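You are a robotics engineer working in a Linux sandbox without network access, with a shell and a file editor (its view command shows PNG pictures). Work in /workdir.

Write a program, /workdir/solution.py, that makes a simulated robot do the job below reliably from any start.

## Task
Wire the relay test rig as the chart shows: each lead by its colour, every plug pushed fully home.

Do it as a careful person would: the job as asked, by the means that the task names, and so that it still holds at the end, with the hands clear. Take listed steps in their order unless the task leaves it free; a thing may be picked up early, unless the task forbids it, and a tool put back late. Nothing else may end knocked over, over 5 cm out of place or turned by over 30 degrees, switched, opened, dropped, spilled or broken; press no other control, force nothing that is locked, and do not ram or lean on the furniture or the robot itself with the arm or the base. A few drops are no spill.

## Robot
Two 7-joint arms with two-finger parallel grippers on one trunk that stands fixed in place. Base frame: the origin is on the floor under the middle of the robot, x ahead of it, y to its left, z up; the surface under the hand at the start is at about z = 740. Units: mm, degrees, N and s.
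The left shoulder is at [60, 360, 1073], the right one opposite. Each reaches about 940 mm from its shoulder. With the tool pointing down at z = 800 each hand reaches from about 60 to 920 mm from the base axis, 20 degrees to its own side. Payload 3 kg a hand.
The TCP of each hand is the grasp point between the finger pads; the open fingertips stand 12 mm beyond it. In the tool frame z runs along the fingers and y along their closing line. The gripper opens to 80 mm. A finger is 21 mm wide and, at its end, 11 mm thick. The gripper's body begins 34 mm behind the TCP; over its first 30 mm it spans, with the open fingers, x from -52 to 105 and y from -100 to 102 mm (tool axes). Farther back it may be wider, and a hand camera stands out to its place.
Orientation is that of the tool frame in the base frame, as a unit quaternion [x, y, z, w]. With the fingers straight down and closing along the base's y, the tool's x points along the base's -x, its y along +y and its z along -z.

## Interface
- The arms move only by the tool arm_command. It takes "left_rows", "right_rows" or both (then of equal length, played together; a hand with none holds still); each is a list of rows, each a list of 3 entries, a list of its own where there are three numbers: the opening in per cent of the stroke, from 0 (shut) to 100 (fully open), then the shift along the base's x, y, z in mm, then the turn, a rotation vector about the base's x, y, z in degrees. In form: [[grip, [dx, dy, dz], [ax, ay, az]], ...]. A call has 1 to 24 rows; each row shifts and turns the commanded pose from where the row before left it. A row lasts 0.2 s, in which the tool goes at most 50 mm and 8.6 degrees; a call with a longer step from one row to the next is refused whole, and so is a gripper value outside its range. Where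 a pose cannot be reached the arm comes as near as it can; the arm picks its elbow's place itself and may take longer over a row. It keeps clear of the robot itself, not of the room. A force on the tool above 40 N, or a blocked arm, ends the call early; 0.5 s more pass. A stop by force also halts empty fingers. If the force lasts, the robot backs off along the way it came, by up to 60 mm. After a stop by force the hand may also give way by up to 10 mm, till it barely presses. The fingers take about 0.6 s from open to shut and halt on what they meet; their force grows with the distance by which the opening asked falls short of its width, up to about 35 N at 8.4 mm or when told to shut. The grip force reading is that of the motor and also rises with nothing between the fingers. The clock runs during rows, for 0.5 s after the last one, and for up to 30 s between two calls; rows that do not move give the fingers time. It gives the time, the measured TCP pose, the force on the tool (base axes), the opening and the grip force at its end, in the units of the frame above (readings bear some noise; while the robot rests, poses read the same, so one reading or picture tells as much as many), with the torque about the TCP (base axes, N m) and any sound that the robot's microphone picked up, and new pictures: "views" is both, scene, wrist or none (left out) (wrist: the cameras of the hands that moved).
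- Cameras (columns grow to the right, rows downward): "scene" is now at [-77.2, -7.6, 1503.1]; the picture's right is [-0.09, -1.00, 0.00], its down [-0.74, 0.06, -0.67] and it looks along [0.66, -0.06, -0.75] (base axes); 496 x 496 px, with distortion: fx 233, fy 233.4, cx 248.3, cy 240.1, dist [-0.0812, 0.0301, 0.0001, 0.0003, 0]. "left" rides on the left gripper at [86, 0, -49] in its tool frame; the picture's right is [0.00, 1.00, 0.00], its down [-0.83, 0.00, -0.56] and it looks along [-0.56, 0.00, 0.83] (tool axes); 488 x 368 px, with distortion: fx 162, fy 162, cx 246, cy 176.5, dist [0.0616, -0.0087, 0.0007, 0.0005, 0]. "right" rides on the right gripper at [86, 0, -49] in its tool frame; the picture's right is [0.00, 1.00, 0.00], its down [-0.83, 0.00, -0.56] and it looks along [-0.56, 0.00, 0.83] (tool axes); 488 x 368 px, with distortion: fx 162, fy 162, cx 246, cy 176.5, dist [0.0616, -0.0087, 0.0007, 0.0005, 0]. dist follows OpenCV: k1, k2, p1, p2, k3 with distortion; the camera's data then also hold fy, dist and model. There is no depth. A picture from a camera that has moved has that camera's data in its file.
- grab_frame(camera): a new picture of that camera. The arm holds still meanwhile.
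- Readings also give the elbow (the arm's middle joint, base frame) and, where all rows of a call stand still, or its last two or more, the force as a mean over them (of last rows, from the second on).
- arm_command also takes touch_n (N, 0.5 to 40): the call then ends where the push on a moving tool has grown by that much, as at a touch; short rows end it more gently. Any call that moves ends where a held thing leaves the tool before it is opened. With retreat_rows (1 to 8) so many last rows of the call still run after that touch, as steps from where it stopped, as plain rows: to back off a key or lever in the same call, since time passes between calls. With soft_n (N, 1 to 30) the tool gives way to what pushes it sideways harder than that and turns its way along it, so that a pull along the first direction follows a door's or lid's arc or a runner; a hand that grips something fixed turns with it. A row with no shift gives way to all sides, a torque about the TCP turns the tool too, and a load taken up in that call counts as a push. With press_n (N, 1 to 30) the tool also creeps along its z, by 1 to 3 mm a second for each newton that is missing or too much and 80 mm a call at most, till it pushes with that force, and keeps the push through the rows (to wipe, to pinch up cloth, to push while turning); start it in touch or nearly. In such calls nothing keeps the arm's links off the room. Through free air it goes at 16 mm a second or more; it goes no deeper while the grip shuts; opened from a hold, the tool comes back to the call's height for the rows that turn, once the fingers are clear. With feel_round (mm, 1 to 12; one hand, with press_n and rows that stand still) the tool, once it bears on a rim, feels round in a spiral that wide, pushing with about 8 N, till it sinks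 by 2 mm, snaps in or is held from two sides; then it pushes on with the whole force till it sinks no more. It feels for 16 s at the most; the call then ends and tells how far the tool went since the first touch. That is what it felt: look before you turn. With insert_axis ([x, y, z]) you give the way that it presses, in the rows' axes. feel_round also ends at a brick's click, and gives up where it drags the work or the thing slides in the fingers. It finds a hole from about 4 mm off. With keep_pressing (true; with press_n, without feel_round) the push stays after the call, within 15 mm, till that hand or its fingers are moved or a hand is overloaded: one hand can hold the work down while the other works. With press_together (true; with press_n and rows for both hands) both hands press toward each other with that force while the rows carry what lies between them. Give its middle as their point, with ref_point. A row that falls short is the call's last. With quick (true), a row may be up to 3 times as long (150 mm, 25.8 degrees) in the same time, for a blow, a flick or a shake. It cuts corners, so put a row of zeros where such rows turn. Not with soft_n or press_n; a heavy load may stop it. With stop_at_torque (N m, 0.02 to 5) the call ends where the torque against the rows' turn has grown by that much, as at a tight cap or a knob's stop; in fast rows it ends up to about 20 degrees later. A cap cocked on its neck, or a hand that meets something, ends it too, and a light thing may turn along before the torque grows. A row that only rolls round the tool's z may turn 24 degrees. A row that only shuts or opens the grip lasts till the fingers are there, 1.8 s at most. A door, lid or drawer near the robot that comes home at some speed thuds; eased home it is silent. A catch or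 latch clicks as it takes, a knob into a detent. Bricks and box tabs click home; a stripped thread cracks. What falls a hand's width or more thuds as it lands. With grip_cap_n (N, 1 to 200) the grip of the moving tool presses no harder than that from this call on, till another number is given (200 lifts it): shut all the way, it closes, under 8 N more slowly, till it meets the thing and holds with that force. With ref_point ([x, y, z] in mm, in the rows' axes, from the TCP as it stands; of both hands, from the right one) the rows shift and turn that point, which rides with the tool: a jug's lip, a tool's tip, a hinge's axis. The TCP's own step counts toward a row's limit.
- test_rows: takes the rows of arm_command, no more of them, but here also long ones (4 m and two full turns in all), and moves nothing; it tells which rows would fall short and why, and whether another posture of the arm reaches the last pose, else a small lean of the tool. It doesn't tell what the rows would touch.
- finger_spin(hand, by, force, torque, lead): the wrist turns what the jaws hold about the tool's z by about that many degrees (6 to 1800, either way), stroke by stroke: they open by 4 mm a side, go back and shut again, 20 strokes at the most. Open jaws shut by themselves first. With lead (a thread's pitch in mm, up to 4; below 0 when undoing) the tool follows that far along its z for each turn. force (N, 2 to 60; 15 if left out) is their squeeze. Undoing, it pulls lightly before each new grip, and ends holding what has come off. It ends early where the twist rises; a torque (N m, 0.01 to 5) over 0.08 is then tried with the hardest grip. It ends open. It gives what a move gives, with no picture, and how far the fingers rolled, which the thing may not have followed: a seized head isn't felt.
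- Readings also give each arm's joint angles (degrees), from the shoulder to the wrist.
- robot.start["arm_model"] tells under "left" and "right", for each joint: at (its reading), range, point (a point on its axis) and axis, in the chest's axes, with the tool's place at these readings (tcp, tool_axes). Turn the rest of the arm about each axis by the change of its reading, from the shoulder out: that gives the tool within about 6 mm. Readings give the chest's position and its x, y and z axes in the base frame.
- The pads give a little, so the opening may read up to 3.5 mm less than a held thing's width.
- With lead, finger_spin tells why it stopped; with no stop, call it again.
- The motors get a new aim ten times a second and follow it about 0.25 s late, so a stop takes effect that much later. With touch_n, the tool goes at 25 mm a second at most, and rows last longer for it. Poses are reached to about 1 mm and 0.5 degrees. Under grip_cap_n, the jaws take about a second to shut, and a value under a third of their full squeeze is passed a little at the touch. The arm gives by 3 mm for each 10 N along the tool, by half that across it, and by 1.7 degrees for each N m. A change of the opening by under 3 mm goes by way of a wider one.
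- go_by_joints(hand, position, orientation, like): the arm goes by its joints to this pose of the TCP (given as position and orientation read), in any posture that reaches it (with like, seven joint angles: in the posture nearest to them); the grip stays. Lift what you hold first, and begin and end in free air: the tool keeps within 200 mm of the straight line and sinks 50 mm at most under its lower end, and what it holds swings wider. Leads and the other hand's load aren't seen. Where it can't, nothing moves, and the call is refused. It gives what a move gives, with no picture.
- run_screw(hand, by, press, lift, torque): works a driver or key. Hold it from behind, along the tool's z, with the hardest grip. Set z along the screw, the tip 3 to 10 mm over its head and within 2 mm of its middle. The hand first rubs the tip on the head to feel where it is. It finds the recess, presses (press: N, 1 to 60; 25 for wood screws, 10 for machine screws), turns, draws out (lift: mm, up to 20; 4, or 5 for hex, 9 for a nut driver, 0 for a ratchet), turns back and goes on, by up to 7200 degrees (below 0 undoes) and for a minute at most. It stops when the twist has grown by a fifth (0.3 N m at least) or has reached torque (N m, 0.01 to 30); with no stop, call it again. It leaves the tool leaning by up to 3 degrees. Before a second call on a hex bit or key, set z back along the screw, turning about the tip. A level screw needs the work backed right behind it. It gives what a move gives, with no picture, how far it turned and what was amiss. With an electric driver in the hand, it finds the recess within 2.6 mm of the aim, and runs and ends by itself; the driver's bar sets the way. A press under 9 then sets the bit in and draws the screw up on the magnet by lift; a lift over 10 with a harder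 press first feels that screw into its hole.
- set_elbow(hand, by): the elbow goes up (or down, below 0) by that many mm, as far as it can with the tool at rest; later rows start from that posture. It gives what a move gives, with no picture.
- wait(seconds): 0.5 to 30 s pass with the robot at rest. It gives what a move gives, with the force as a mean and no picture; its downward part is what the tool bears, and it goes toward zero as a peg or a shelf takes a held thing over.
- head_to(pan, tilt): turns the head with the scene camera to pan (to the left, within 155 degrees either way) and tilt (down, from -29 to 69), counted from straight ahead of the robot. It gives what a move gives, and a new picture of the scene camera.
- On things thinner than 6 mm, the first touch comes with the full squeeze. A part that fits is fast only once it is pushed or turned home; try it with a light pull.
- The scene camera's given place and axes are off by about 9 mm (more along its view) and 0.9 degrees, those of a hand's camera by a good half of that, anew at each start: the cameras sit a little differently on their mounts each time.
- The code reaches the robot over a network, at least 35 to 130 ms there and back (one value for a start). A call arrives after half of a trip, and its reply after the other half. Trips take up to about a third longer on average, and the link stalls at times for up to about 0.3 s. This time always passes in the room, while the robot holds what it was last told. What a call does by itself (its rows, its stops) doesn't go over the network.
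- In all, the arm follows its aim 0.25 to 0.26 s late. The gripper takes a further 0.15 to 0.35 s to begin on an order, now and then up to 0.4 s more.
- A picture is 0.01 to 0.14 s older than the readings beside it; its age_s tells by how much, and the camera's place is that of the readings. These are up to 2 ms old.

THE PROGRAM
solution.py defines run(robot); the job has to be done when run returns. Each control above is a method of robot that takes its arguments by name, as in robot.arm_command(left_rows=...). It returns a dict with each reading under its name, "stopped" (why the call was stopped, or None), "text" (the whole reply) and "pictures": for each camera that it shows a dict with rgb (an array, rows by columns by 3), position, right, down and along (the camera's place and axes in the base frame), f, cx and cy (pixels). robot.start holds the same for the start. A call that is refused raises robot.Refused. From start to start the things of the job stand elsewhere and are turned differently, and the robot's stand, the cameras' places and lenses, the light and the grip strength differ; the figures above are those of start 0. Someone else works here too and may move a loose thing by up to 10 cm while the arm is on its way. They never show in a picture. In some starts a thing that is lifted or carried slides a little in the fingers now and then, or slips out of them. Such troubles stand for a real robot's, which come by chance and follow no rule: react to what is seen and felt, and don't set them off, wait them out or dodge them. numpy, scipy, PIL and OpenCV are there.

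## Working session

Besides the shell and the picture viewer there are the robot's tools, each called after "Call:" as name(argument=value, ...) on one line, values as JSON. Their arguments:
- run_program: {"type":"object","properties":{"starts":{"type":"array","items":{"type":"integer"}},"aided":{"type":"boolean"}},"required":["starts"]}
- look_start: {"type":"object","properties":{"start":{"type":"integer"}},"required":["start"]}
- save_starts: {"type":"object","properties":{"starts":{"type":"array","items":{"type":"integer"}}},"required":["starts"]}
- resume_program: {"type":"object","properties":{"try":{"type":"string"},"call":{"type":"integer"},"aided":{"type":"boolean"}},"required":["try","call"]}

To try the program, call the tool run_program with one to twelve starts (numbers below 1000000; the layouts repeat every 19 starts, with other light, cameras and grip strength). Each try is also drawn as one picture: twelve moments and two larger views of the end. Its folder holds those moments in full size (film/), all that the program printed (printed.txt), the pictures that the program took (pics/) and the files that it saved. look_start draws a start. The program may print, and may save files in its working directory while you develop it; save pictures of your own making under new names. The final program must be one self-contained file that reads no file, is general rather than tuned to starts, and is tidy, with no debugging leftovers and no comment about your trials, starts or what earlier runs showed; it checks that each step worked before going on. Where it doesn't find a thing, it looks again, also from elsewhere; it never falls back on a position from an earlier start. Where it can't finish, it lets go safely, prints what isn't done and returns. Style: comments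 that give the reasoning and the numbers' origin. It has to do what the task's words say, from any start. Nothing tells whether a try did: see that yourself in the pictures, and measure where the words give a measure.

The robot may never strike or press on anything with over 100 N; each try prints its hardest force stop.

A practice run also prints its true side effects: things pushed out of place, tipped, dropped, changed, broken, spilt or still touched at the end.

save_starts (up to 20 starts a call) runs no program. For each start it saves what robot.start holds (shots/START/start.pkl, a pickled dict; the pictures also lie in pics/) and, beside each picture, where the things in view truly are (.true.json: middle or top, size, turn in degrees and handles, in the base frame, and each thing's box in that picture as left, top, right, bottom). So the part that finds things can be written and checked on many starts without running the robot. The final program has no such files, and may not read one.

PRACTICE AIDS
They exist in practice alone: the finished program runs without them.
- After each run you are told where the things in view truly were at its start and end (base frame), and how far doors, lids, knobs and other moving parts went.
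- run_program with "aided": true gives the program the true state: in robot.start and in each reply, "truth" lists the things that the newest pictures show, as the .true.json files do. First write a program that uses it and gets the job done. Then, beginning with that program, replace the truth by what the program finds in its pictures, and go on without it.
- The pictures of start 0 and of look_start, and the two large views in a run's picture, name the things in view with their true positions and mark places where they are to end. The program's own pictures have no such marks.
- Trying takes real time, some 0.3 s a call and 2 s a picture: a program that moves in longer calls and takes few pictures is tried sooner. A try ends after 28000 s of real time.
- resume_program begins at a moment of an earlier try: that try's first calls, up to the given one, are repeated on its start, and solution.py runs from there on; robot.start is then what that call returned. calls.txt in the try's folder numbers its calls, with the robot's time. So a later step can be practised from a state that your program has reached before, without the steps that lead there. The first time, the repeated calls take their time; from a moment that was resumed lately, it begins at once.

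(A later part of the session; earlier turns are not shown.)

```bash
cd /workdir && cat src/a_base.py src/d_leads.py
```

```text
"""Wires the relay test rig as its chart shows.

1. The hand cameras find the three instruments by their sockets, and read the chart.
2. The leads are lifted off each other, the uppermost first, and laid beside the instruments.
3. Lead by lead, each plug is gripped in line, felt into its socket and pushed till it snaps.
4. Every plug is measured from above, at once and again at the end, and pushed anew if it stands out.

After every errand the table is looked at again and the next grip is chosen
afresh, so a plug that slipped or was moved is simply taken where it now lies.
Lengths are in mm, angles in degrees and forces in N, in the base frame."""
from collections import Counter, namedtuple
from itertools import chain as chained, islice

import cv2
import numpy as np
from scipy.ndimage import map_coordinates
from scipy.optimize import least_squares
from scipy.sparse import coo_matrix
from scipy.sparse.csgraph import dijkstra
from scipy.spatial import cKDTree
from scipy.spatial.transform import Rotation

# ---------------------------------------------------------------------------
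# Sizes of the equipment (mm), measured on it with the hand cameras.
# ---------------------------------------------------------------------------
TABLE = 740.0
SOCKET_Z = TABLE + 52.0      # all sockets sit in one row at this height
DISC = 10.5                  # radius of the coloured disc round a socket's hole
# Per instrument: width, depth, height, socket pitch, and its terminals from
# left to right with their disc colours. The chart lists them in this order.
INSTRUMENTS = {
    'supply': (150, 190, 125, 45.0, (('EARTH', 'green'), ('MINUS', 'black'), ('PLUS', 'red'))),
    'jig': (250, 160, 100, 40.0, (('EARTH', 'green'), ('A1', 'grey'), ('A2', 'grey'),
                                  ('NC', 'grey'), ('COM', 'grey'), ('NO', 'grey'))),
    'meter': (160, 190, 125, 45.0, (('GUARD', 'grey'), ('LO', 'grey'), ('HI', 'grey'))),
}
# A plug, from the shoulder where the pin leaves its six-sided body.
PIN, BODY, BOOT, PLUG_RADIUS = 18.0, 34.0, 8.0, 6.0
CABLE = 410.0
COLOURS = ('green', 'black', 'red', 'yellow', 'blue')
UP = np.array([0.0, 0.0, 1.0])


def along(heading):
    """Level unit vector(s) of a heading in degrees, counted from x toward y."""
    h = np.radians(heading)
    return np.stack([np.cos(h), np.sin(h), np.zeros_like(h, dtype=float)], -1)


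def wrap(angle):
    return (angle + 180.0) % 360.0 - 180.0


def at_height(point, z):
    return np.array([point[0], point[1], z], float)


def rolled_up(heading, roll):
    """The vertical after a roll about the heading; above 0 it lifts the left side."""
    return UP * np.cos(np.radians(roll)) - along(heading + 90) * np.sin(np.radians(roll))


def tool_axes(heading, lean, roll):
    """Fingers tipped by lean from straight down toward the heading, with the
    camera on that side, so that it looks down on what they hold."""
    a, up, t = along(heading), rolled_up(heading, roll), np.radians(lean)
    x, z = a * np.cos(t) + up * np.sin(t), a * np.sin(t) - up * np.cos(t)
    return np.stack([x, np.cross(z, x), z], 1)


# ---------------------------------------------------------------------------
# Pictures
# ---------------------------------------------------------------------------
class View:
    """A picture with its camera. mount is the camera's error on its bracket
    (shift in mm and turn in degrees, camera axes); it is shared between the
    views of one camera, so all of them profit when it is refined."""

    def __init__(self, reply, camera, mount):
        pic = reply['pictures'][camera]
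        self.camera, self.mount = camera, mount
        self.rgb = np.asarray(pic['rgb'], np.float32)
        self.given = np.array(pic['position'], float), np.array([pic['right'], pic['down'], pic['along']], float)
        self.focal = np.array([pic['f'], pic.get('fy', pic['f'])], float)
        self.centre = np.array([pic['cx'], pic['cy']], float)
        self.dist = np.array(pic.get('dist', [0.0] * 5), float)
        self.free = np.ones(self.rgb.shape[:2], np.uint8)
        if camera != 'scene':
            self.tcp = np.array(reply[camera + '_position'], float)
            self.axes = Rotation.from_quat(reply[camera + '_orientation']).as_matrix()
            self.opening = reply[camera + '_grip_width']
            self.mask_fingers()

    def pose(self, mount=None):
        m = self.mount if mount is None else mount
        place, axes = self.given
        return place + m[:3] @ axes, Rotation.from_rotvec(m[3:], degrees=True).as_matrix().T @ axes

    def project(self, points, mount=None):
        """Pixels of points; far outside the picture for those out of view."""
        place, axes = self.pose(mount)
        c = (np.asarray(points, float) - place) @ axes.T
        depth = np.maximum(c[..., 2], 1e-3)
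        x, y = c[..., 0] / depth, c[..., 1] / depth
        r2 = np.minimum(x * x + y * y, 5.0)     # the lens model folds back farther out
        k1, k2, p1, p2, k3 = self.dist
        gain = 1 + r2 * (k1 + r2 * (k2 + r2 * k3))
        x, y = np.clip(x, -3, 3), np.clip(y, -3, 3)
        u = x * gain + 2 * p1 * x * y + p2 * (r2 + 2 * x * x)
        v = y * gain + p1 * (r2 + 2 * y * y) + 2 * p2 * x * y
        uv = np.stack([u, v], -1) * self.focal + self.centre
        uv[c[..., 2] < 1.0] = -1000.0
        return uv

    def sample(self, points):
        """Colours at points, and whether each is in view and not behind a finger."""
        uv = self.project(points).astype(np.float32)
        shape = uv.shape[:-1]
        uv = uv.reshape(-1, 2)
        count = len(uv)
        uv = np.pad(uv, ((0, -count % 512), (0, 0))).reshape(-1, 512, 2)
        rgb = cv2.remap(self.rgb, uv, None, cv2.INTER_CUBIC, borderMode=cv2.BORDER_REPLICATE)
        seen = cv2.remap(self.free, uv, None, cv2.INTER_NEAREST)
        return (np.maximum(rgb.reshape(-1, 3)[:count], 1.0).reshape(*shape, 3),
                seen.ravel()[:count].reshape(shape) > 0)

    def mask_fingers(self):
        """Blank the fingers: outlines (half width, from and to beyond the
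        opening, z) of tip and shank in the tool frame, with a rim to spare."""
        sections = ((11, -1, 12, 13), (12, -1, 15, -9), (13, 9, 27, -24), (15, 12, 38, -38))
        self.free[:] = 1
        for side in (-1, 1):
            for pair in zip(sections, sections[1:]):
                corners = [[sx * w, side * (self.opening / 2 + y), z]
                           for w, y0, y1, z in pair for y in (y0, y1) for sx in (-1, 1)]
                uv = self.project(self.tcp + np.array(corners) @ self.axes.T)
                cv2.fillConvexPoly(self.free, cv2.convexHull(uv.round().astype(np.int32)), 0)
        palm = self.project([self.tcp + self.axes @ (32, 0, -37)])[0, 1]      # its edge shows across the picture's foot
        self.free[max(int(palm), 0):] = 0
        self.free = cv2.erode(self.free, np.ones((5, 5), np.uint8), borderValue=0)


def colour_shares(ratio):
    """Per lead colour, how much of each pixel it covers (0 to 1). ratio is the
    picture divided by its pale background, which takes out cast and shade."""
    top = ratio.max(-1)
    chroma = top - ratio.min(-1)
    r, g, b = np.moveaxis(ratio, -1, 0)
    hue = np.degrees(np.arctan2(np.sqrt(3) * (g - b), 2 * r - g - b))
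    coloured = np.clip((chroma - 0.05) / 0.08, 0, 1)
    # Per colour: its hue, how far that strays, and the saturation of a pixel half covered by it.
    shares = {colour: coloured * (np.abs(wrap(hue - middle)) < width) * np.clip(0.5 + (chroma / top - half) / 0.26, 0, 1)
              for colour, middle, width, half in (('red', -3, 25, 0.35), ('yellow', 47, 25, 0.40),
                                                  ('green', 130, 42, 0.24), ('blue', 222, 35, 0.32))}
    shares['black'] = np.clip((0.70 - top) / 0.22, 0, 1) * np.clip(1 - 1.5 * coloured * (chroma / top - 0.15) / 0.25, 0, 1)
    return shares

# ---------------------------------------------------------------------------
# The leads on the table
# ---------------------------------------------------------------------------
class Plug(namedtuple('Plug', 'colour middle heading fit back', defaults=(0.0,))):
    """middle is that of the body, heading the way the pin points. With
    back above 0 it is a stretch of bare cable, about so far behind the plug."""

    def at(self, ahead):
        return self.middle + np.asarray(ahead)[..., None] * along(self.heading)


def patch(ahead, aside):
    return np.stack(np.meshgrid(ahead, aside, indexing='ij'), -1).reshape(-1, 2).astype(float)


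def placed(shape, point, heading):
    """Points (ahead, to the left) put down at a point and heading; both may be arrays."""
    heading = np.asarray(heading, float)
    return (np.asarray(point)[..., None, :2] + shape[:, :1] * along(heading)[..., None, :2]
            + shape[:, 1:] * along(heading + 90)[..., None, :2])


def round_kernel(width):
    return cv2.getStructuringElement(cv2.MORPH_ELLIPSE, (width, width))


def table_shares(view, boxes, points):
    """A picture laid on a grid of points (1 mm) just over the table: per lead
    colour how much of each it covers, and which of them the picture shows."""
    eye, low = view.pose()[0], points[0, 0]
    rgb, seen = view.sample(points)
    seen &= np.linalg.norm(points - eye, axis=-1) < 1.9 * (eye[2] - low[2])     # within 58 degrees of straight down
    for box in boxes:
        seen[seen] = ~box.hides(eye, points[seen], 3.0)
        behind = box.local(points)
        seen &= (behind[..., 0] < 0) | (np.abs(behind[..., 1]) > box.width / 2)     # the chart's dark foot is there
    seen = seen.astype(np.uint8)
    for box in boxes:
        for socket in box.sockets()[list(box.filled)]:     # plugs in sockets hide the table, too
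            outline = placed(patch((0, -BODY - BOOT - 4), (-11, 11)), socket, box.heading) - eye[:2]
            outline = eye[:2] + outline * (eye[2] - low[2]) / (eye[2] - SOCKET_Z) - low[:2]
            cv2.fillConvexPoly(seen, cv2.convexHull(outline[:, ::-1].round().astype(np.int32)), 0)
    seen = seen > 0
    bright = rgb[seen & (rgb.sum(-1) >= np.median(rgb[seen].sum(-1)))] if seen.any() else np.ones((1, 3))
    ratio = rgb / np.median(bright, 0)
    # The bare table's brightness: what is left when dark things under 31 mm wide are closed over.
    level = np.where(seen, cv2.blur(ratio.min(-1), (3, 3)), 0).astype(np.float32)
    bare = cv2.morphologyEx(level, cv2.MORPH_CLOSE, round_kernel(31))
    shares = colour_shares(ratio / np.maximum(bare, 0.3)[..., None])
    shares = {colour: (share * seen).astype(np.float32) for colour, share in shares.items()}
    # Gloss makes a black plug look hollow from straight above.
    black = cv2.morphologyEx(shares.pop('black') * (bare > 0.4), cv2.MORPH_CLOSE, round_kernel(9))
    shares['black'] = np.clip(black - sum(shares.values()), 0, 1)
    return shares, seen


def window(low, high, origin):
    return tuple(slice(int(a), int(b)) for a, b in zip(low - origin, high - origin))


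class Scan:
    """The table between two corners, 1 mm a pixel; each spot is from the nearest picture that shows it."""

    def __init__(self, views, boxes, low, high):
        self.low, self.z = low, TABLE + PLUG_RADIUS
        x, y = np.meshgrid(*(np.arange(a, b) for a, b in zip(low, high)), indexing='ij')
        points = np.stack([x, y, np.full_like(x, self.z)], -1)
        self.shares = {colour: np.zeros(x.shape, np.float32) for colour in COLOURS}
        self.sight = np.full(points.shape, 1e4)      # from the camera to each spot
        for view in views:
            eye = view.pose()[0]
            part = window(*(np.clip(np.floor(eye[:2] + side * 1.62 * (eye[2] - self.z)), low, high) for side in (-1, 1)), low)
            if min(x[part].shape) < 40:
                continue
            shares, seen = table_shares(view, boxes, points[part])
            sight = points[part] - eye
            nearer = seen & (np.linalg.norm(sight, axis=-1) < np.linalg.norm(self.sight[part], axis=-1))
            self.sight[part][nearer] = sight[nearer]
            for colour in COLOURS:
                self.shares[colour][part][nearer] = shares[colour][nearer]
        self.seen = self.sight[..., 2] < 0
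        self.any = np.clip(sum(self.shares.values()), 0, 1)

    def read(self, layer, points):
        index = np.moveaxis(points[..., :2] - self.low, -1, 0)
        return map_coordinates(layer.astype(np.float32, copy=False), index, order=1)

    def plugs(self, colour):
        """The plugs of a colour, best first: a bar as wide as a plug's body, with
        its colour at neither side nor in front, and the lead going on behind."""
        own = self.shares[colour]
        covered = np.maximum(own, 0.6 * self.any)     # another lead may lie across it
        thick = cv2.blur(own, (9, 9))
        seeds = np.argwhere(thick[::2, ::2] > 0.7) * 2 + self.low
        seeds = seeds[np.argsort(-self.read(cv2.blur(own, (21, 21)), seeds))[:2500]]
        body, tail = patch(np.arange(-15, 16, 5), (-4, 0, 4)), patch((-22, -26, -30), (-1.5, 1.5))
        flanks = patch(np.arange(-15, 16, 7.5), (-10, 10))
        front, waist = patch((22, 26), (-5, -3.5, 3.5, 5)), patch((-24, -28), (-6, 6))
        lead = patch((23, 29, 35, 40), (-1, 1))
        headings = np.arange(-180, 180, 10.0)

        def mean(layer, shape):
            return self.read(layer, placed(shape, seeds[:, None], headings)).mean(-1)

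        if not len(seeds):
            return []
        fill = 0.5 * (mean(own, body) + mean(covered, body))
        shape = fill - 0.6 * mean(own, flanks) - 0.35 * mean(own, front) - 0.2 * mean(own, waist)
        score = shape + 0.25 * (mean(covered, tail) - mean(own, lead))
        score[(fill < 0.7) | (shape < 0.55)] = 0
        found = []
        while score.max() > 0.75:
            n, k = np.unravel_index(score.argmax(), score.shape)
            plug = self._refine(Plug(colour, at_height(seeds[n], self.z), headings[k], score[n, k]))
            for taken in (seeds[n], plug.at(-25.0)[:2]):
                score[np.linalg.norm(seeds - taken, axis=1) < 22] = 0
            if self.shows(plug):
                found.append(plug)
        return found

    def shows(self, plug):
        return self.read(self.seen, placed(patch((-22, 0, 24), (-6, 6)), plug.middle, plug.heading)).min() > 0.9

    def _refine(self, plug):
        """Centres the plug on its body's outline and sets it by the shoulder."""
        own = self.shares[plug.colour]
        ahead, aside = np.arange(-13, 14, 2.0), np.arange(-10, 10.1, 0.5)
        for _ in range(3):
            cut = self.read(own, placed(patch(ahead, aside), plug.middle, plug.heading)).reshape(len(ahead), -1)
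            width = cut.sum(1) + 1e-6
            whole = np.exp(-((width - np.percentile(width, 65)) / 3) ** 2) + 0.02
            slope, offset = np.polyfit(ahead, cut @ aside / width, 1, w=whole)
            plug = plug._replace(middle=plug.middle + offset * along(plug.heading + 90),
                                 heading=plug.heading + np.degrees(np.arctan(slope)))
            ends = np.arange(8, 26, 0.5)
            cut = self.read(own, placed(patch(ends, (-4, 4)), plug.middle, plug.heading)).reshape(len(ends), -1)
            shoulder = ends[0] + 0.5 * np.clip(cut.mean(1) / 0.9, 0, 1).sum()
            # Seen at a slant, the body's height draws its outline out.
            sight = self.sight[tuple(np.clip(plug.middle[:2] - self.low, 0, np.subtract(own.shape, 1)).astype(int))]
            shoulder -= 0.8 * PLUG_RADIUS * abs(sight @ along(plug.heading) / sight[2])
            plug = plug._replace(middle=plug.at(float(np.clip(shoulder - BODY / 2, -2, 2))))
        return plug._replace(heading=wrap(plug.heading))


class Bench:
    """The newest view of every spot round the instruments, and the loose plugs there."""

    def __init__(self, boxes):
        self.boxes = boxes
        self.middle = np.mean([box.pose[:2] for box in boxes], 0)
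        # The bench ends about 280 mm before the panels, 420 behind them and 610 to each side.
        self.low, size = np.floor(self.middle - (320, 620)), (740, 1240)
        self.high = self.low + size
        self.shares = {colour: np.full(size, 0.03, np.float32) for colour in COLOURS}     # unseen isn't quite free
        self.plugs = {colour: [] for colour in COLOURS}
        self.sums = {}

    def loose(self, colour):
        """How many plugs of this lead are not in a socket."""
        return 2 - sum(list(box.filled.values()).count(colour) for box in self.boxes)

    def update(self, views, radius=450.0):
        """Takes in pictures; returns the plugs that they show."""
        if not views:
            return []
        eyes = np.array([view.pose()[0][:2] for view in views])
        low, high = (np.clip(np.floor(corner), self.low, self.high) for corner in (eyes.min(0) - radius, eyes.max(0) + radius))
        if (high - low).min() < 40:
            return []
        scan = Scan(views, self.boxes, low, high)
        shown, self.sums = [], {}
        for colour in COLOURS:
            self.shares[colour][window(low, high, self.low)][scan.seen] = scan.shares[colour][scan.seen]
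            new = scan.plugs(colour) if self.loose(colour) else []
            if colour == 'black':      # against the floor, the bench's front edge may look like a black plug
                new = [p for p in new if p.middle[0] > self.middle[0] - 262]
            old = [p for p in self.plugs[colour]
                   if not scan.shows(p) and all(np.linalg.norm(p.middle - q.middle) > 30 for q in new)]
            # A plug fits by 1 or more; two strands of a lead side by side come to 0.9 at most.
            self.plugs[colour] = sorted(new + old, key=lambda p: p.fit < 0.92)[:self.loose(colour)]
            shown += [p for p in self.plugs[colour] if any(p is q for q in new)]
        return shown

    def forget(self, colour):
        """For a lead that has been picked up."""
        self.shares[colour][:], self.plugs[colour], self.sums = 0.0, [], {}

    def read(self, layer, points):
        return map_coordinates(layer, np.moveaxis(points[..., :2] - self.low, -1, 0), order=1, cval=0.1)

    def others(self, colour, width=1):
        """How much the leads of other colours cover each spot; with a width of 7, only their plugs."""
        if (colour, width) not in self.sums:
            self.sums[colour, width] = np.minimum(sum(cv2.morphologyEx(share, cv2.MORPH_OPEN, round_kernel(width))
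                                                      for c, share in self.shares.items() if c != colour), 1)
        return self.sums[colour, width]

    def stretches(self, colour):
        """Straight stretches of a lead's cable, 20 mm apart, each heading toward the nearest loose end."""
        own, found = self.shares[colour], []
        seeds = np.argwhere(own[::2, ::2] > 0.6) * 2 + self.low
        headings = np.arange(0, 180, 10.0)
        line, flanks = (self.read(own, placed(patch(np.arange(-16, 17, 4), aside), seeds[:, None], headings)).mean(-1)
                        for aside in ((-1, 0, 1), (-6, 6)))
        score = line - 2 * flanks
        fixed = [box.sockets()[k] for box in self.boxes for k, other in box.filled.items() if other == colour]
        while score.max(initial=0) > 0.6:
            n, k = np.unravel_index(score.argmax(), score.shape)
            score[np.linalg.norm(seeds - seeds[n], axis=1) < 20] = 0
            middle = at_height(seeds[n], TABLE + PLUG_RADIUS)
            ends = [plug.middle for plug in self.plugs[colour]]
            # A plug that doesn't show may hang over the bench's edge: it is taken to lie straight on from the socket.
            ends = ends or [socket + CABLE * (middle - socket) / np.linalg.norm(middle - socket) for socket in fixed]
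            way = min((end - middle for end in ends), key=np.linalg.norm, default=np.zeros(3))
            # Next to a socket the cable is still in the air.
            if np.linalg.norm(way) > 45 and all(np.linalg.norm(socket - middle) > 160 for socket in fixed):
                found.append(Plug(colour, middle, wrap(headings[k] + 180 * (way @ along(headings[k]) < 0)), 1.0, np.linalg.norm(way)))
        return found

    def trace(self, colour):
        """Points along a loose lead from shoulder to shoulder: the cheapest way on a 2 mm
        grid, where its own colour costs least and the bare table most."""
        own, others = self.shares[colour][::2, ::2], self.others(colour)[::2, ::2]
        cost = (1 + (1 - own) * (24 - 18 * others)).ravel()
        index = np.arange(cost.size).reshape(own.shape)
        pairs = ((index[1:], index[:-1]), (index[:, 1:], index[:, :-1]),
                 (index[1:, 1:], index[:-1, :-1]), (index[1:, :-1], index[:-1, 1:]))
        a, b = (np.concatenate([pair[k].ravel() for pair in pairs]) for k in (0, 1))
        length = np.concatenate([np.full(pair[0].size, step) for pair, step in zip(pairs, (1, 1, 1.41, 1.41))])
        start, end = (index[tuple(((plug.middle[:2] - self.low) / 2).astype(int))] for plug in self.plugs[colour])
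        graph = coo_matrix((length * (cost[a] + cost[b]), (a, b)), shape=(cost.size,) * 2)
        before = dijkstra(graph, directed=False, indices=start, return_predecessors=True)[1]
        way = [end]
        while way[-1] != start:
            way.append(before[way[-1]])
        bodies = [plug.at(np.arange(2, 15, 2.0))[:, :2] for plug in self.plugs[colour]]
        return np.concatenate([self.low + 2 * np.stack(np.unravel_index(way, own.shape), -1)] + bodies)

    def covered(self):
        """Per loose lead, about how many others lie on it: where two cross,
        the upper one shows on the track of the lower, and not the other way round."""
        tracks = {c: self.trace(c) for c in COLOURS if len(self.plugs[c]) == 2}
        shown = {(lower, c): self.read(self.shares[c], track) for lower, track in tracks.items() for c in COLOURS}
        hidden = {(lower, c): 2 * np.clip(share - shown[lower, lower], 0, 1).sum() for (lower, c), share in shown.items()}
        say('  hidden', {a[:3] + '<' + b[:3]: round(float(v), 1) for (a, b), v in hidden.items() if v > 0.5})
        # A lead is 4 mm thick. Where a plug doesn't show, something may well lie on it.
        return {lower: sum(np.clip((hidden[lower, upper] - hidden.get((upper, lower), 0)) / 4, 0, 1) for upper in COLOURS)
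                if lower in tracks else 0.6 for lower in COLOURS}


def plug_profile(view, colour, origin, heading, ahead):
    """A plug's colour sampled on a level plane through origin, along a line
    and 10 mm to each side: an array of len(ahead) by 41. Gloss is closed over."""
    wide = np.arange(-40, 40.1, 0.5)
    points = placed(patch(ahead, wide), origin, heading)
    rgb, seen = view.sample(np.c_[points, np.full(len(points), origin[2])])
    pale = rgb[seen & (rgb.sum(-1) >= np.percentile(rgb[seen].sum(-1), 70))] if seen.any() else np.ones((1, 3))
    share = colour_shares(rgb / np.median(pale, 0))[colour].reshape(len(ahead), -1)
    return cv2.morphologyEx(share.astype(np.float32), cv2.MORPH_CLOSE, np.ones((1, 15), np.uint8))[:, np.abs(wide) <= 10]
```

```bash
cd /workdir && cat dev/ctx.py dev/t13b.py dev/rec.py dev/sum.sh dev/sb.sh dev/q; cat dev/e18.py
```

```text
# offline context of a run: boxes and mounts from q.txt, views by my call number
from off import *
from pic import load
import re
g=loadsrc(); g['say']=print; g['TRUTH']=lambda *a:''; globals().update({k:v for k,v in g.items() if k!='run'})
np.set_printoptions(precision=2,suppress=True,linewidth=200,legacy='1.25')
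def context(run):
    log=load(run); q=open(glob.glob(f'/workdir/runs/{run}{"" if "start" in run else "*"}/q.txt')[0]).read()
    l=[l for l in q.split('\n') if ' survey ' in l][-1]; A=[np.array(eval(a)) for a in re.findall(r'array\((\[.*?\])\)',l)]
    boxes=[Instrument(n,p) for n,p in zip(('jig','supply','meter'),A)]; M={'left':A[3],'right':A[4],'scene':np.zeros(6)}
    def view(n):
        r=[r for r in log if r['call'][0]>=n and r.get('pictures')][0]; c=list(r['pictures'])[0]; v=View(r,c,M[c]); v.reply=r; return v
    return log,boxes,view
C={'green':(0,200,0),'black':(255,255,255),'red':(255,0,0),'yellow':(255,220,0),'blue':(60,90,255)}
def paint(sc,plugs=()):
    im=sum(sc.shares[c][...,None]*np.array(C[c]) for c in COLOURS)+(~sc.seen)[...,None]*50.
    im=np.ascontiguousarray(np.clip(im,0,255).astype(np.uint8))
    for p in plugs:
        q=(placed(np.array([[-17,-9],[-17,9],[17,9],[35,0],[17,-9.]]),p.middle,p.heading)-sc.low)[:,::-1]
        cv2.polylines(im,[(q*8).round().astype(np.int32)],True,(255,0,255),1,cv2.LINE_AA,3)
    return im[::-1,::-1]
from t13 import *
def attempt(p,errand,holds,arms):
    G=sorted([x for arm in arms for h in holds for x in job.grips(p,arm,h,obstacles(job.boxes)) if x.errand==errand],key=lambda x:x.cost)
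    best=None
    for x in G:
        w=job.plan(x)
        if w and (not best or w.ease>best[0].ease): best=w,x
        if w and w.ease>0.3: break
    return ('%s%d'%(best[1].arm.side[0],best[0].ease*10),best[0].way,best[1]) if best else ('-!!' if not G else 'X!!',None,None)
for i in map(int,sys.argv[1:]):
    setup(i); m=job.bench.middle; t=time.time(); far={}; out=[]
    job.due=[]
    for k,c in enumerate(('red','blue','green','yellow','black')):
        s=job.side(c); p=Plug(c,at_height(m+(-210+25*k,s*(150+40*k)*(-1 if k==4 else 1)),746),s*(75+k*8.)*(-0.6 if k==4 else 1),1.2)
        txt,w,x=attempt(p,'stow',[HOLDS[0 if k%2==0 else 4]],job.arms)
        if w: job.stowed[c]=job.free_lane(c); far[c]=Plug(c,at_height(w[-1].point+12*along(w[-1].heading),746),w[-1].heading,1.2)
        out.append(txt+('x%dh%d'%(w[-1].point[0]-m[0],w[-1].heading) if w else ''))
    print(i,m.round(),'stow',*out); out=[]; job.due=COLOURS
    for c in ('black','yellow','green','blue','red'):
        if c not in far: continue
        s=job.side(c); near=Plug(c,at_height((max(far[c].middle[0]-440,m[0]-190),m[1]+s*450),746),s*165.,1.2)
        txt,w,x=attempt(far[c],'plug',HOLDS[:3],job.arms); t2,w2,x2=attempt(near,'plug',HOLDS[:3],job.arms); out.append('| '+c[:3]+' '+txt+' '+t2+':'); x=x or x2
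        if not x: continue
        L=job.landing(x); x.socket.box.filled[x.socket.number]=c
        for h in (40,60,85):
            txt,w,y=attempt(Plug(c,at_height(L+(30,-30*s,0),746),h*s*1.,1.2),'plug',HOLDS[:3],job.arms); out.append(txt)
        so=job.empty(c)[0]; so.box.filled[so.number]=c
    print('  ',*out,'%.0fs'%(time.time()-t),flush=True)

import pickle,time,traceback
class Rec:
    def __init__(s,r): s.r=r; s.log=[]; s.start=r.start; s.Refused=r.Refused; s.n=0
    def __getattr__(s,n):
        f=getattr(s.r,n)
        def g(**k):
            s.n+=1
            try: rep=f(**k)
            except s.Refused as e:
                say('    refused',n,np.round(k.get('position',0)),str(e)[:100]); raise
            if n!='test_rows':
                rep['call']=(s.n,n,k); s.log.append(rep)
                st=rep['stopped'] or ''
                if (st and 'as much as was asked' not in st and 'it sank' not in st) or 'out of reach' in rep['text']: say('    !',n,st[:110],[l[:160] for l in rep['text'].split('\n') if 'reach' in l])
                if rep.get('heard','snap')!='snap': say('    heard',rep['heard'])
            elif 'every row' not in rep['text']: say('    ?',rep['text'][28:150])
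            return rep
        return g
LOGF=open('q.txt','w'); REC=[]
def say(*a): print('[%d]'%(REC[0].n if REC else 0),*a,file=LOGF,flush=True)
def TRUTH(arm,colour):
    p=arm.read('position'); T=[t for t in arm.reply.get('truth',[]) if t['name']==colour+' banana plug']
    if not T: return ''
    t=min(T,key=lambda t:np.linalg.norm(t['centre']-p)); d=t['centre']-p; h=arm.aim.heading
    return 'true',t['centre'],np.array([d@along(h)+8,d@along(h+90),d[2]]),t.get('tilt')
np.set_printoptions(precision=1,suppress=True,linewidth=200,legacy='1.25')
_run=run
def run(robot):
    r=Rec(robot); REC.append(r)
    try: _run(r)
    except Exception: say(traceback.format_exc()); print('CRASH')
    pickle.dump(r.log,open('log.pkl','wb'))
#!/bin/bash
# short story of a run
grep -E 'GRIP|SETBACK|SEARCH|  IN|spot|refused|!|heard|Traceback|Error' $1/q.txt | grep -v 'heard pop' | sed -E "s/\('true'.*//; s/ +/ /g; s/ 746\. ?//; s/ 756\.7//; s/arm_command stopped in row//; s/\(the readings.*//; s/! set_elbow.*out of reach.*/!E/; s/! arm_command.*out of reach.*/!R/; s/refused go_by_joints.*/!J/; s/\.[0-9]?([] ])/\1/g; s/SETBACK/SB/; s/ left / L /; s/ right / R /; s/\] [0-9]+ GRIP/] GRIP/" | cut -c1-${2:-110} | awk '{ if ($0 ~ /GRIP|SEARCH/) {sub(/GRIP /,""); printf "\n%s", $0} else {sub(/^\[[0-9]+\]/,""); printf "%s", $0} } END {print ""}'
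#!/bin/bash
# sb.sh RUN : the last lines before each setback
for d in /workdir/runs/$1_start*; do awk -v r=${d##*start} '/ GRIP /{g=$4" "$5" "$(NF-4)" "$(NF-3)" "$(NF-2); a="";b=""} /SETBACK/{ s=g"|"substr(b,index(b," ")); if (s!=last) print r": "g" | "a" | "b; last=s} !/travel|leg|jump/{a=b; b=$0}' $d/q.txt; done | sed -E "s/array//g; s/ +/ /g; s/\('true'[^|]*//g; s/(\.[0-9])[0-9]+/\1/g; s/ 746\. ?//g; s/\[[0-9]+\] [0-9]+ GRIP[^|]*//" | cut -c1-${2:-170}
#!/bin/bash
# q RUN from to [exclude-regex] [width]
awk -v a=$2 -v b=$3 '{n=substr($1,2)+0} n>=a && n<=b' /workdir/runs/$1/q.txt | grep -Ev "${4:-hidden|ranked|sighted}" | sed -E 's/array//g; s/ +/ /g; s/(\.[0-9])[0-9]+/\1/g' | cut -c1-${5:-170} | head -60

def _run(robot):
    import re
    L,R=[Arm(robot,s) for s in ('left','right')]
    L.park(); R.park()
    def seg(p,a,b):
        t=np.clip((p-a)@(b-a)/((b-a)@(b-a)+1e-9),0,1); return np.linalg.norm(p-a-t*(b-a))
    out=[]
    for home in (L.home, Pose(np.array([450.,720,1080]),90.)):
        L.travel(home); PL=L.chain.frames(L.joints()[None])[0][0]
        say('left',L.read('position'),L.read('joint angles'),PL[[0,3,5,7]])
        for h,z in ((-25,890),(-60,890),(0,900),(30,900),(60,950),(-25,1000),(20,1000)):
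            if not R.travel(Pose(np.array([480.,60,z]),float(h))): say('no',h,z); continue
            for tgt in ((250,300),(330,380),(450,420),(560,420)):
                way=steps(R.aim,[R.aim._replace(point=np.array([*tgt,z],float))],18.0)[:24]
                t=robot.test_rows(right_rows=R._rows(way,48.))['text']
                m=re.search(r'row (\d+): ([^;]*); short by ([\d.]+)',t)
                if not m: say(h,z,tgt,'free'); continue
                q=R.joints()[None]
                for p in way[:int(m[1])]: q,e=R.chain.solve(q,[p],4)
                P,A,T=R.chain.frames(q); P=P[0]
                say(h,z,tgt,m[2][:32],m[3],p.point[:2],'e%.1f'%e[0],'sh',np.array([np.linalg.norm(P[k]-PL[0]) for k in (5,6,7)]),'fore',round(seg(PL[0],P[3],P[5])),'Lw',np.array([min(seg(P[k],PL[3],PL[5]),seg(P[k],PL[5],PL[7])) for k in (5,6,7)]))
        R.park()
```

```bash
cd /workdir && cat src/e_0chain.py src/e_arm.py src/f_hand.py
```

```text
# ---------------------------------------------------------------------------
# Postures
# ---------------------------------------------------------------------------
LEAN = 44.0                 # below 38 the camera meets the lids, above 54 the palm the table
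GRIP_Z = TABLE + 16.7       # TCP height at which the leaning fingertips just miss the table
CARRY_Z = TABLE + 95.0      # the fingers pass over the plugs that are in their sockets
HIGH = TABLE + 150.0        # with the TCP here the whole hand passes over the instruments
# A lead that hangs from the hand ends 462 mm under the TCP and 58 mm behind it.
HANG_Z, HANG_BACK = TABLE + 490.0, 58.0
Pose = namedtuple('Pose', 'point heading lean roll', defaults=(LEAN, 0.0))
Leg = namedtuple('Leg', 'first last count ease')


def lifted(pose, z):
    return pose._replace(point=at_height(pose.point, z))


def steps(start, poses, mm=50.0, degrees=12.0):
    """The way from start through the poses, cut into steps no longer than that."""
    way = []
    for a, b in zip([start, *poses], poses):
        turn = np.linalg.norm(np.subtract(b[1:], a[1:]))
        count = int(np.ceil(max(np.linalg.norm(b.point - a.point) / mm, turn / degrees, 1)))
        way += [Pose(*(p + t * (q - p) for p, q in zip(a, b))) for t in np.arange(1, count + 1) / count]
    return way


class Chain:
    """An arm's joints, for many postures (rows of seven angles in radians) at once.

    Under rows the arm moves its joints as little as it can, so the elbow drifts,
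    and the posture in which a way is begun decides whether it can be finished."""

    def __init__(self, start, side):
        model, chest = start['arm_model'][side], np.array(start['chest axes'])
        self.sign, self.boxes = (1 if side == 'left' else -1), []
        self.rest, (self.low, self.high) = np.radians(model['at']), np.radians(model['range']).T
        self.points = start['chest position'] + np.array([*model['point'], model['tcp']]) @ chest
        self.axes, self.tool = np.array(model['axis']) @ chest, (np.array(model['tool_axes']) @ chest).T
        # First guesses have the elbow out to its own side. With it straight up,
        # joint 6 reaches its end when the fingers lean toward the panels.
        self.guesses = np.radians(np.random.default_rng(0).uniform(
            (-120, 40, 50, 80, -150, 30, -170), (-10, 90, 130, 150, -50, 120, 40), (24, 7)))
        # The ease of a grip on the table goes by the distance from the shoulder and the turn against that line.
        reach, turn = np.meshgrid(np.arange(180, 990, 30.0), np.arange(-180, 181, 15.0), indexing='ij')
        self.tables = {}
        for lean, near_z in ((0.0, HIGH), (LEAN, GRIP_Z + 20)):      # close in, it is the lifted hand that lacks room
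            poses = [Pose(at_height(self.points[0] + (far, 0, 0), near_z if far < 500 else GRIP_Z), heading, lean)
                     for far, heading in zip(reach.ravel(), turn.ravel())]
            self.tables[lean] = self.best(poses).reshape(turn.shape)

    def frames(self, q):
        """A point on each joint's axis and then the TCP, the joints' axes, and the tool's axes."""
        turns = Rotation.from_rotvec(((q - self.rest)[..., None] * self.axes).reshape(-1, 3)).as_matrix().reshape(-1, 7, 3, 3)
        turn, points, axes = np.eye(3), [np.tile(self.points[0], (len(q), 1))], []
        for n in range(7):
            turn = turn @ turns[:, n]
            axes.append(turn @ self.axes[n])
            points.append(points[-1] + turn @ (self.points[n + 1] - self.points[n]))
        return np.stack(points, 1), np.stack(axes, 1), turn @ self.tool

    def rates(self, q):
        """How each joint shifts and turns the tool, 300 mm counting as a radian; and the tool's place and axes."""
        points, axes, tool = self.frames(q)
        return np.concatenate([np.cross(axes, points[:, 7:] - points[:, :7]) / 300, axes], 2), points[:, 7], tool

    def solve(self, q, poses, rounds):
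        """The postures nearest to q that reach the poses (each for an equal share of q), and their ease."""
        goal, axes = (np.repeat(part, len(q) // len(poses), 0)
                      for part in ([pose.point for pose in poses], [tool_axes(*pose[1:]) for pose in poses]))
        for _ in range(rounds):
            rates, point, tool = self.rates(q)
            miss = np.c_[(goal - point) / 300, Rotation.from_matrix(axes @ tool.transpose(0, 2, 1)).as_rotvec()]
            step = (rates @ np.linalg.solve(rates.transpose(0, 2, 1) @ rates + 2e-4 * np.eye(6), miss[..., None]))[..., 0]
            q = np.clip(q + step / np.maximum(np.abs(step).max(1, keepdims=True) / 0.4, 1), self.low, self.high)
        return q, np.clip(np.minimum(self.ease(q), 2 - 100 * np.linalg.norm(miss, axis=1)), -1, 1)

    def ease(self, q):
        """Below 0 for a posture that can't be taken, 1 or more for one with room all round."""
        points, axes, _ = self.frames(q)
        angles, elbow = np.degrees(q), points[:, 3]
        # At the wrist the forearm bulges inward: 85 mm along joint 6, and 65 round that.
        bulge = points[:, 5] - 85 * self.sign * axes[:, 5]
        room = np.min([bulge[:, 2] - TABLE] + [box.distance(bulge) for box in self.boxes], 0)
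        # The robot keeps the wrist 220 mm and the flange 185 mm from its other shoulder.
        apart = (np.linalg.norm(points[:, 5:7] - self.points[0] * (1, -1, 1), axis=2) - (220, 185)).min(1)
        # With the upper arm upright or tipped inward, joints 1 and 3 may spin: possible, but a last resort.
        outward = np.maximum((angles[:, 1:3].min(1) - 5) / 35, 0.1)
        return np.min([outward, (np.degrees(np.minimum(q - self.low, self.high - q)).min(1) - 1) / 15,
                       (angles[:, 3] - 33) / 20,     # the arm is at full stretch at 27 degrees
                       (161 - angles[:, 3]) / 8,     # and from 160 on it shies from its own shoulder
                       (elbow[:, 2] - TABLE - 170) / 80,                      # the elbow stays over what is on the benches
                       (np.linalg.norm(elbow[:, :2], axis=1) - 200) / 60,     # and clear of the head
                       (room - 72) / 25, (apart - 15) / 40], 0)

    def best(self, poses):
        """The ease of the best posture for each pose."""
        return self.solve(np.tile(self.guesses, (len(poses), 1)), poses, 16)[1].reshape(len(poses), -1).max(1)

    def strain(self, points, headings, lean=LEAN):
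        """For grips on the table: 0 for an easy one, up to 2 at the limits, infinite beyond them."""
        reach, bearing = self.polar(points)
        turn = wrap(headings - bearing)
        index = np.reshape([(reach - 180) / 30, (turn + 180) / 15], (2, -1))
        ease = map_coordinates(self.tables[lean and LEAN], index, order=1, cval=-1).reshape(np.shape(turn))
        return np.where(ease < -0.3, np.inf, np.clip(1.6 - 2 * ease, 0, 2))

    def polar(self, points):
        """Distance and direction from the shoulder, as seen from above."""
        away = points[..., :2] - self.points[0, :2]
        return np.linalg.norm(away, axis=-1), np.degrees(np.arctan2(away[..., 1], away[..., 0]))

    def variants(self, poses):
        """The way through the poses in short steps: with the fingers turned outward where it runs close
        to the shoulder, and as it is. By the arm's model, the wrist needs that turn from 470 mm
        inward, and less of it well over or under the shoulder's height."""
        way = [poses[0], *steps(poses[0], poses[1:], 40.0, 8.0)]
        points, heading = np.array([pose.point for pose in way]), np.array([pose.heading for pose in way])
        reach, bearing = self.polar(points)
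        least = 7.7 * np.sqrt(np.maximum(np.interp(points[:, 2], (757, 860, 1070, 1230), (415, 470, 470, 380)) - reach, 0))
        more = (least > 0) * (least - self.sign * (heading - bearing))
        number = np.arange(len(way))
        more = np.maximum((more - 8.0 * np.abs(number - number[:, None])).max(1), 0)
        for share in (1.0, 0.8, 0.6) if more.max() > 5 else ():
            turned = [pose._replace(heading=pose.heading + self.sign * share * turn) for pose, turn in zip(way, more)]
            if self.room(turned) >= min(self.room(way), 7):
                return [turned, way]
        return [way]

    def room(self, way):
        """How close the hand comes to the instruments and the plugs in them."""
        walls = obstacles(self.boxes) if self.boxes else np.zeros((0, 3))
        return min(clearance(walls, pose, 40.0) for pose in way)

    def swings(self, q, pose):
        """The postures that raising or lowering the elbow leads to from q, the nearest first."""
        idle = np.linalg.svd(self.rates(q[None])[0][0])[0][:, -1]
        fan, ease = self.solve(q + np.r_[0:1.7:17j, 0:-1.7:17j][:, None] * idle, [pose], 6)
        rise = np.diff(self.frames(fan)[0][:, 3, 2].reshape(2, -1))
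        onward = (rise * np.sign(rise[:, :1]) > 0.2) & (ease.reshape(2, -1)[:, 1:] > min(ease[0], 0) - 0.02)
        onward &= (rise[:, :1] * rise[::-1, :1] < 0) | (fan[1::17, 2:3] > fan[0, 2])     # from its top it sinks outward
        reached = np.logical_and.accumulate(onward, 1)
        return np.r_[fan[:1], fan.reshape(2, -1, 7)[:, 1:].transpose(1, 0, 2)[reached.T]]

    def leg(self, postures, way, worth=0.02):
        """The best of the postures to set out in, and how far to go before the
        elbow is set anew. worth is the ease that one more step makes up for."""
        trail, eases = [postures], []
        for pose in way[:18]:
            q, ease = self.solve(trail[-1], [pose], 3)
            trail.append(q)
            eases.append(ease)
        worst = np.minimum.accumulate(eases)
        score = np.minimum(worst, 0.7) + 0.1 * worst + 3 * np.minimum(worst - 0.1, 0) + worth * np.arange(len(worst))[:, None]
        score[:, 0] += 0.05      # the first needs no swing
        step, n = np.unravel_index(score.argmax(), score.shape)
        return Leg(postures[n], trail[step + 1][n], step + 1, worst[step, n])

    def plan(self, poses, q=None):
        """The least ease along a way and the posture to begin it in, from q or from any posture."""
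        way, legs = steps(poses[0], poses[1:] or poses), []
        if q is None:
            postures, ease = self.solve(self.guesses, poses[:1], 16)
            if ease.max() < -0.1:
                return ease.max(), None
            postures = postures[ease >= min(ease.max(), 0.3)]
        else:
            postures = self.swings(q, poses[0])
        while True:
            legs.append(self.leg(postures, way))
            here, *way = way[legs[-1].count - 1:]
            if legs[-1].ease < -0.1 or not way:
                return min(leg.ease for leg in legs), legs[0].first
            postures = self.swings(legs[-1].last, here)

# ---------------------------------------------------------------------------
# The arms
# ---------------------------------------------------------------------------
def smoothed(start, way, span):
    """A running mean over so many steps. Over 8 rows, the 1.55 s of a hanging lead's swing, it sets none off."""
    values = np.array([[*pose.point, *pose[1:]] for pose in [start] * (span - 1) + way + way[-1:] * (span - 1)])
    means = [values[n:n + span].mean(0) for n in range(len(values) - span + 1)]
    return [Pose(mean[:3], *mean[3:]) for mean in means]


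class Arm:
    """One arm. It keeps the commanded pose itself, since rows count from that and the measured
    one lags it by a millimetre or two. Over long ways the two drift apart, so each begins afresh."""

    def __init__(self, robot, side):
        self.robot, self.side = robot, side
        self.sign = 1 if side == 'left' else -1
        self.chain, self.mount = Chain(robot.start, side), np.zeros(6)
        self.fence = 620.0      # beyond this x the hand only goes straight on and back, past the chart
        self.reply, self.heard = robot.start, ''
        self.opening = self.read('grip_width')
        self.aim = Pose(None, 180.0 * self.sign, 0.0)
        self.resync()
        self.trail = []         # the poses since the hand was last over the instruments
        self.home = Pose(np.array([460.0, 710.0 * self.sign, TABLE + 340]), 80.0 * self.sign)

    def read(self, name):
        return np.array(self.reply[f'{self.side}_{name}'], float)

    def resync(self):
        """Takes the measured pose for the commanded one, as the robot does after a stop."""
        self.axes = Rotation.from_quat(self.read('orientation')).as_matrix()
        x, y, z = self.axes.T
        heading = np.degrees(np.arctan2(y[0], -y[1]))
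        self.aim = Pose(self.read('position'), self.aim.heading + wrap(heading - self.aim.heading),
                        np.degrees(np.arctan2(x[2], -z[2])), -np.degrees(np.arcsin(y[2])))

    def _rows(self, poses, mm):
        rows, point, axes = [], self.aim.point, self.axes
        for pose in steps(self.aim, poses, mm, 8.01):
            new = tool_axes(*pose[1:])
            twist = Rotation.from_matrix(new @ axes.T).as_rotvec(degrees=True)
            parts = int(np.ceil(max(np.linalg.norm(twist), 1) / 8.55))
            rows += [self._row((pose.point - point) / parts, twist / parts)] * parts
            point, axes = pose.point, new
        return rows

    def _row(self, shift=np.zeros(3), twist=np.zeros(3)):
        return [float(np.clip(self.opening / 0.8, 0, 100)), shift.tolist(), twist.tolist()]

    def _command(self, rows, **options):
        """Runs rows; False if they were cut short."""
        self.reply = self.robot.arm_command(**{self.side + '_rows': rows}, **options)
        self.heard += self.reply.get('heard', '')
        whole = not self.reply['stopped'] and 'out of reach' not in self.reply['text']
        if not whole:
            self.resync()
        return whole

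    def move(self, *poses, mm=48.0, rest=0, **options):
        """Goes through the poses, then stands for rest rows. False if cut short."""
        rows = self._rows(poses, mm) + [self._row()] * rest
        for pose in [self.aim, *poses[:-1]]:
            self.trail = (self.trail if pose.point[2] < HIGH - 1 else []) + [pose]
        for n in range(0, len(rows), 24):
            if not self._command(rows[n:n + 24], **options):
                return False
        if poses:
            self.aim = poses[-1]
            self.axes = tool_axes(*self.aim[1:])
        return True

    def follow(self, *poses, **options):
        """Moves only if the robot finds the way in reach and clear of itself."""
        rows = self._rows(poses, 48.0)[:24]
        return 'every row' in self.robot.test_rows(**{self.side + '_rows': rows})['text'] and self.move(*poses, **options)

    def settle(self, pose):
        """Takes out what the joints' friction leaves of the way to a pose."""
        for _ in range(3):
            miss = pose.point - self.read('position')
            if np.abs(miss).max() < 0.7 or not self.move(self.aim._replace(point=self.aim.point + miss), rest=1):
                break

    def press(self, way, force, rest, **options):
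        """Pushes along a way with a force, for so many rows."""
        self.move(rest=rest, press_n=force, insert_axis=way.tolist(), **options)
        self.resync()

    def wiggle(self, way, force, pivot, degrees):
        """Pushes along a way while the hand nods once round a pivot, half as far sideways."""
        turn, side = np.linspace(0, 2 * np.pi, 11)[:, None], -self.axes[:, 1]
        ring = degrees * (np.cos(turn) * side + 0.5 * np.sin(turn) * np.cross(way, side))
        twists = np.diff(np.pad(ring, ((1, 2), (0, 0))), axis=0)
        self._command([self._row(twist=twist) for twist in twists], press_n=force, insert_axis=way.tolist(),
                      ref_point=(pivot - self.read('position')).tolist())
        self.resync()

    def set_grip(self, opening):
        self.opening = opening
        return self.move(rest=2)

    def look(self):
        """A picture from the hand, which must be at rest."""
        self.move(rest=1, views='wrist')
        return View(self.reply, self.side, self.mount)

    def joints(self):
        return np.radians(self.read('joint angles'))

    def ease(self):
        return self.chain.ease(self.joints()[None])[0]

    def set_elbow(self, way, worth):
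        """Sets the elbow for the first steps of a way; returns that leg of it."""
        postures = self.chain.swings(self.joints(), self.aim)
        leg = self.chain.leg(postures, way, worth)
        now, then = self.chain.frames(np.array([postures[0], leg.first]))[0][:, 3, 2]
        if abs(then - now) > 3:
            self.reply = self.robot.set_elbow(hand=self.side, by=float(then - now))
        return leg

    def ready(self, *poses):
        """Sets the elbow for a short way that is then gone in one; False if no setting will do."""
        return self.set_elbow(steps(self.aim, poses), 10.0).ease > -0.2

    def carry(self, *poses, mm=45.0, span=1, rest=0, **options):
        """Goes a long way in legs, setting the elbow for each. False if it stops short."""
        way = steps(self.aim, poses, mm, 8.0)
        while way:
            self.resync()
            limit = min(-0.2, self.ease() - 0.15)      # an arm that is cramped already may still move
            leg = self.set_elbow(way, 0.02)
            part, way = smoothed(self.aim, way[:leg.count], span), way[leg.count:]
            say('    leg', leg.count, '%.2f' % leg.ease, self.aim.point, self.read('joint angles')) if leg.ease < 0.2 else 0
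            if leg.ease < limit or not self.follow(*part, rest=0 if way else rest, **options):
                return False
        return True

    def hoist(self, way):
        """Carries a plug along a way that may lift its whole lead. The lower plug has to leave
        the table very slowly: snatched up, it swings by 120 mm and may come down off the bench.
        The hand halts before and after that plug touches down, since smoothing cuts corners."""
        high = [n for n, pose in enumerate(way) if pose.point[2] > HANG_Z - 1]
        if not high:
            return self.carry(*way, mm=32, rest=1)
        low, top, down = sum(pose.point[2] < HANG_Z - 70 for pose in way[:high[0]]), high[0], high[-1] + 1
        slow = [pose for n, pose in enumerate(steps(way[low - 1], way[low:top + 1], 1.0))
                if n % 4 == 3 or HANG_Z - 43 < pose.point[2] < HANG_Z - 10]
        parts = way[top:down], way[down:down + 1], way[down + 1:]
        return (self.carry(*way[:low], mm=32, span=8) and self.ready(*way[low:top + 1]) and self.move(*slow)
                and all(self.carry(*part, mm=32, span=8, rest=1) for part in parts))

    def jump(self, pose, like):
        """Goes by the joints, into the posture nearest to like."""
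        axes = tool_axes(*pose[1:])
        try:
            self.reply = self.robot.go_by_joints(
                hand=self.side, position=pose.point.tolist(),
                orientation=Rotation.from_matrix(axes).as_quat().tolist(), like=np.degrees(like).tolist())
        except self.robot.Refused:
            return False
        self.aim, self.axes = pose, axes
        if self.reply['stopped']:
            self.resync()
        return not self.reply['stopped']

    def gate(self, pose, z):
        """The pose, at least that high and drawn back to the fence."""
        return pose._replace(point=np.array([min(pose.point[0], self.fence), pose.point[1], max(pose.point[2], z)]))

    def easiest(self, poses, then=()):
        """The easiest variant of the way through the poses, and its ease with those to follow."""
        return max(((way[1:], self.chain.plan([self.aim, *way, *then], self.joints())[0])
                    for way in self.chain.variants([self.aim, *poses])), key=lambda pair: pair[1])

    def rise(self, z=HIGH):
        """Straight up; the hand may turn only once the fingers are over what lies on the table."""
        if self.aim.point[2] < GRIP_Z + 30:
            self.move(lifted(self.aim, GRIP_Z + 35), mm=18)
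        return self.aim.point[2] > z - 1 or self.carry(*self.easiest([lifted(self.aim, z)])[0], mm=30, rest=1)

    def retrace(self):
        """For a hand that can't rise where it is: back the way it came, but over the plugs."""
        for pose in self.trail[::-1]:
            if np.linalg.norm(pose.point[:2] - self.aim.point[:2]) > 40 or pose.point[2] > HIGH - 1:
                say('    retrace', pose.point)
                if self.carry(lifted(self.aim, CARRY_Z), lifted(pose, np.clip(pose.point[2], CARRY_Z, HIGH))) and self.rise():
                    return True
        return False

    def unwind(self):
        """For an arm at its limits: short level steps and turns, each the one that gains most ease."""
        for _ in range(8):
            poses = [self.aim._replace(point=self.aim.point + shift, heading=self.aim.heading + turn)
                     for shift in 25 * along(np.arange(0, 360, 45)) for turn in (-8, 0, 8)]
            poses = [pose for pose in poses if self.chain.room([pose]) >= min(self.chain.room([self.aim]), 10)]
            if not poses or self.ease() > 0.2:
                break
            eases = self.chain.solve(np.tile(self.joints(), (len(poses), 1)), poses, 4)[1]
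            say('    unwind %.2f %.2f' % (self.ease(), eases.max()), poses[eases.argmax()].point)
            if eases.max() < self.ease() + 0.03 or not self.carry(poses[eases.argmax()]):
                break

    def direct(self, pose, then):
        gates = [self.gate(end, HIGH) for end in (self.aim, pose)
                 if end.point[0] > self.fence and abs(pose.point[1] - self.aim.point[1]) > 60]
        return self.easiest([*gates, pose], [pose, *then])

    def travel(self, pose, then=()):
        """Takes the empty hand over the instruments to a pose at least that high,
        in a posture that suits the poses to follow. False if there is no way."""
        if not self.rise() and self.aim.point[2] < HIGH - 10 and not self.retrace():
            return False
        if self.ease() < 0:
            self.unwind()
        way, ease = self.direct(pose, then)
        # By the joints the tool may sink by 50 mm and swing, hence the extra height.
        for outward in (0, 35, 70) if ease < 0.3 else ():
            above = self.gate(pose, HIGH + 80)._replace(heading=pose.heading + outward * self.sign)
            better, like = self.chain.plan([above, self.gate(pose, HIGH), pose, *then])
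            if better > max(ease + 0.15, 0):
                say('    jump', above.point, above.heading, self.read('joint angles'), '%.2f %.2f' % (ease, better))
                if self.rise(HIGH + 80) and self.carry(self.gate(self.aim, HIGH)) and self.jump(above, like):
                    return self.carry(self.gate(pose, HIGH), pose, rest=1)
                way, ease = self.direct(pose, then)
        say('    travel %.2f' % ease, pose.point, pose.heading) if ease < 0.2 else 0
        return ease > -0.2 and self.carry(*way, pose, rest=1)

    def park(self):
        """Out to its own side, clear of the other arm and of the head's view. False if it can't get there."""
        if self.reply is self.robot.start:      # the first change of posture is a wide one, so not before the chart
            self.follow(self.home._replace(heading=100.0 * self.sign))
        if np.linalg.norm(self.aim.point - self.home.point) + abs(self.aim.heading - self.home.heading) > 10:
            self.travel(self.home)
        return self.aim.point[1] * self.sign > 450 and self.aim.point[2] > HIGH - 10

# ---------------------------------------------------------------------------
# Room for the hand
# ---------------------------------------------------------------------------
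def hand_parts(opening):
    """The hand as boxes in the tool frame: x from, to, half width, z from, to."""
    return np.array([(-11, 11, opening / 2 + 12, -12, 12),      # fingertips
                     (-12, 12, opening / 2 + 22, -19, -12),     # shanks
                     (-13, 13, opening / 2 + 29, -26, -19), (-13, 13, opening / 2 + 35, -34, -26),
                     (-32, 32, 104, -130, -34),                 # palm
                     (-52, 0, 18, -90, -45),                    # plug on the palm's back
                     (0, 86, 18, -80, -34), (0, 97, 18, -80, -46), (0, 106, 18, -80, -59),   # camera
                     (-70, 70, 70, -320, -130)], float)         # wrist


def obstacles(boxes, more=()):
    """Points on the instruments' fronts and sides and on the plugs in them, and in
    more sockets. A plug counts as reaching down to the table, as the hand comes from above."""
    points = []
    for box in boxes:
        half = box.width / 2
        outline = np.concatenate([patch([0], np.linspace(-half, half, int(half / 3))),
                                  patch(np.arange(6, box.depth, 12), (-half, half))])
        walls = [(placed(outline, box.pose, box.heading), box.height)]
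        for k, socket in enumerate(box.sockets()):
            if k in box.filled or (box, k) in more:
                outline = patch(-np.linspace(6, BODY + BOOT + 6, 7), (-7, 7))
                walls.append((placed(outline, socket, box.heading), SOCKET_Z - TABLE + 7))
        for xy, height in walls:
            points += [np.c_[xy, np.full(len(xy), TABLE + z)] for z in np.arange(height, 5, -5.0)]
    return np.concatenate(points)


def headroom(pose, opening):
    """Height of the hand's lowest corner over the table."""
    x0, x1, half, z0, z1 = hand_parts(opening).T
    x, y, z = tool_axes(*pose[1:])[2]
    return pose.point[2] - TABLE + (np.minimum(x0 * x, x1 * x) - half * abs(y) + np.minimum(z0 * z, z1 * z)).min()


def clearance(points, pose, opening):
    """Least distance (mm, below 0 inside) from the hand at a pose to the points."""
    local = (points - pose.point) @ tool_axes(*pose[1:])
    local = local[(np.abs(local[:, :2]) < 140).all(1) & (local[:, 2] < 45) & (local[:, 2] > -350)]
    if not len(local):
        return 30.0
    x, y, z = local.T[:, :, None]
    x0, x1, half, z0, z1 = hand_parts(opening).T
    out = np.stack([np.maximum(x0 - x, x - x1), np.abs(y) - half, np.maximum(z0 - z, z - z1)])
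    return min((np.sqrt((np.maximum(out, 0) ** 2).sum(0)) + np.minimum(out.max(0), 0)).min(), 30.0)
```

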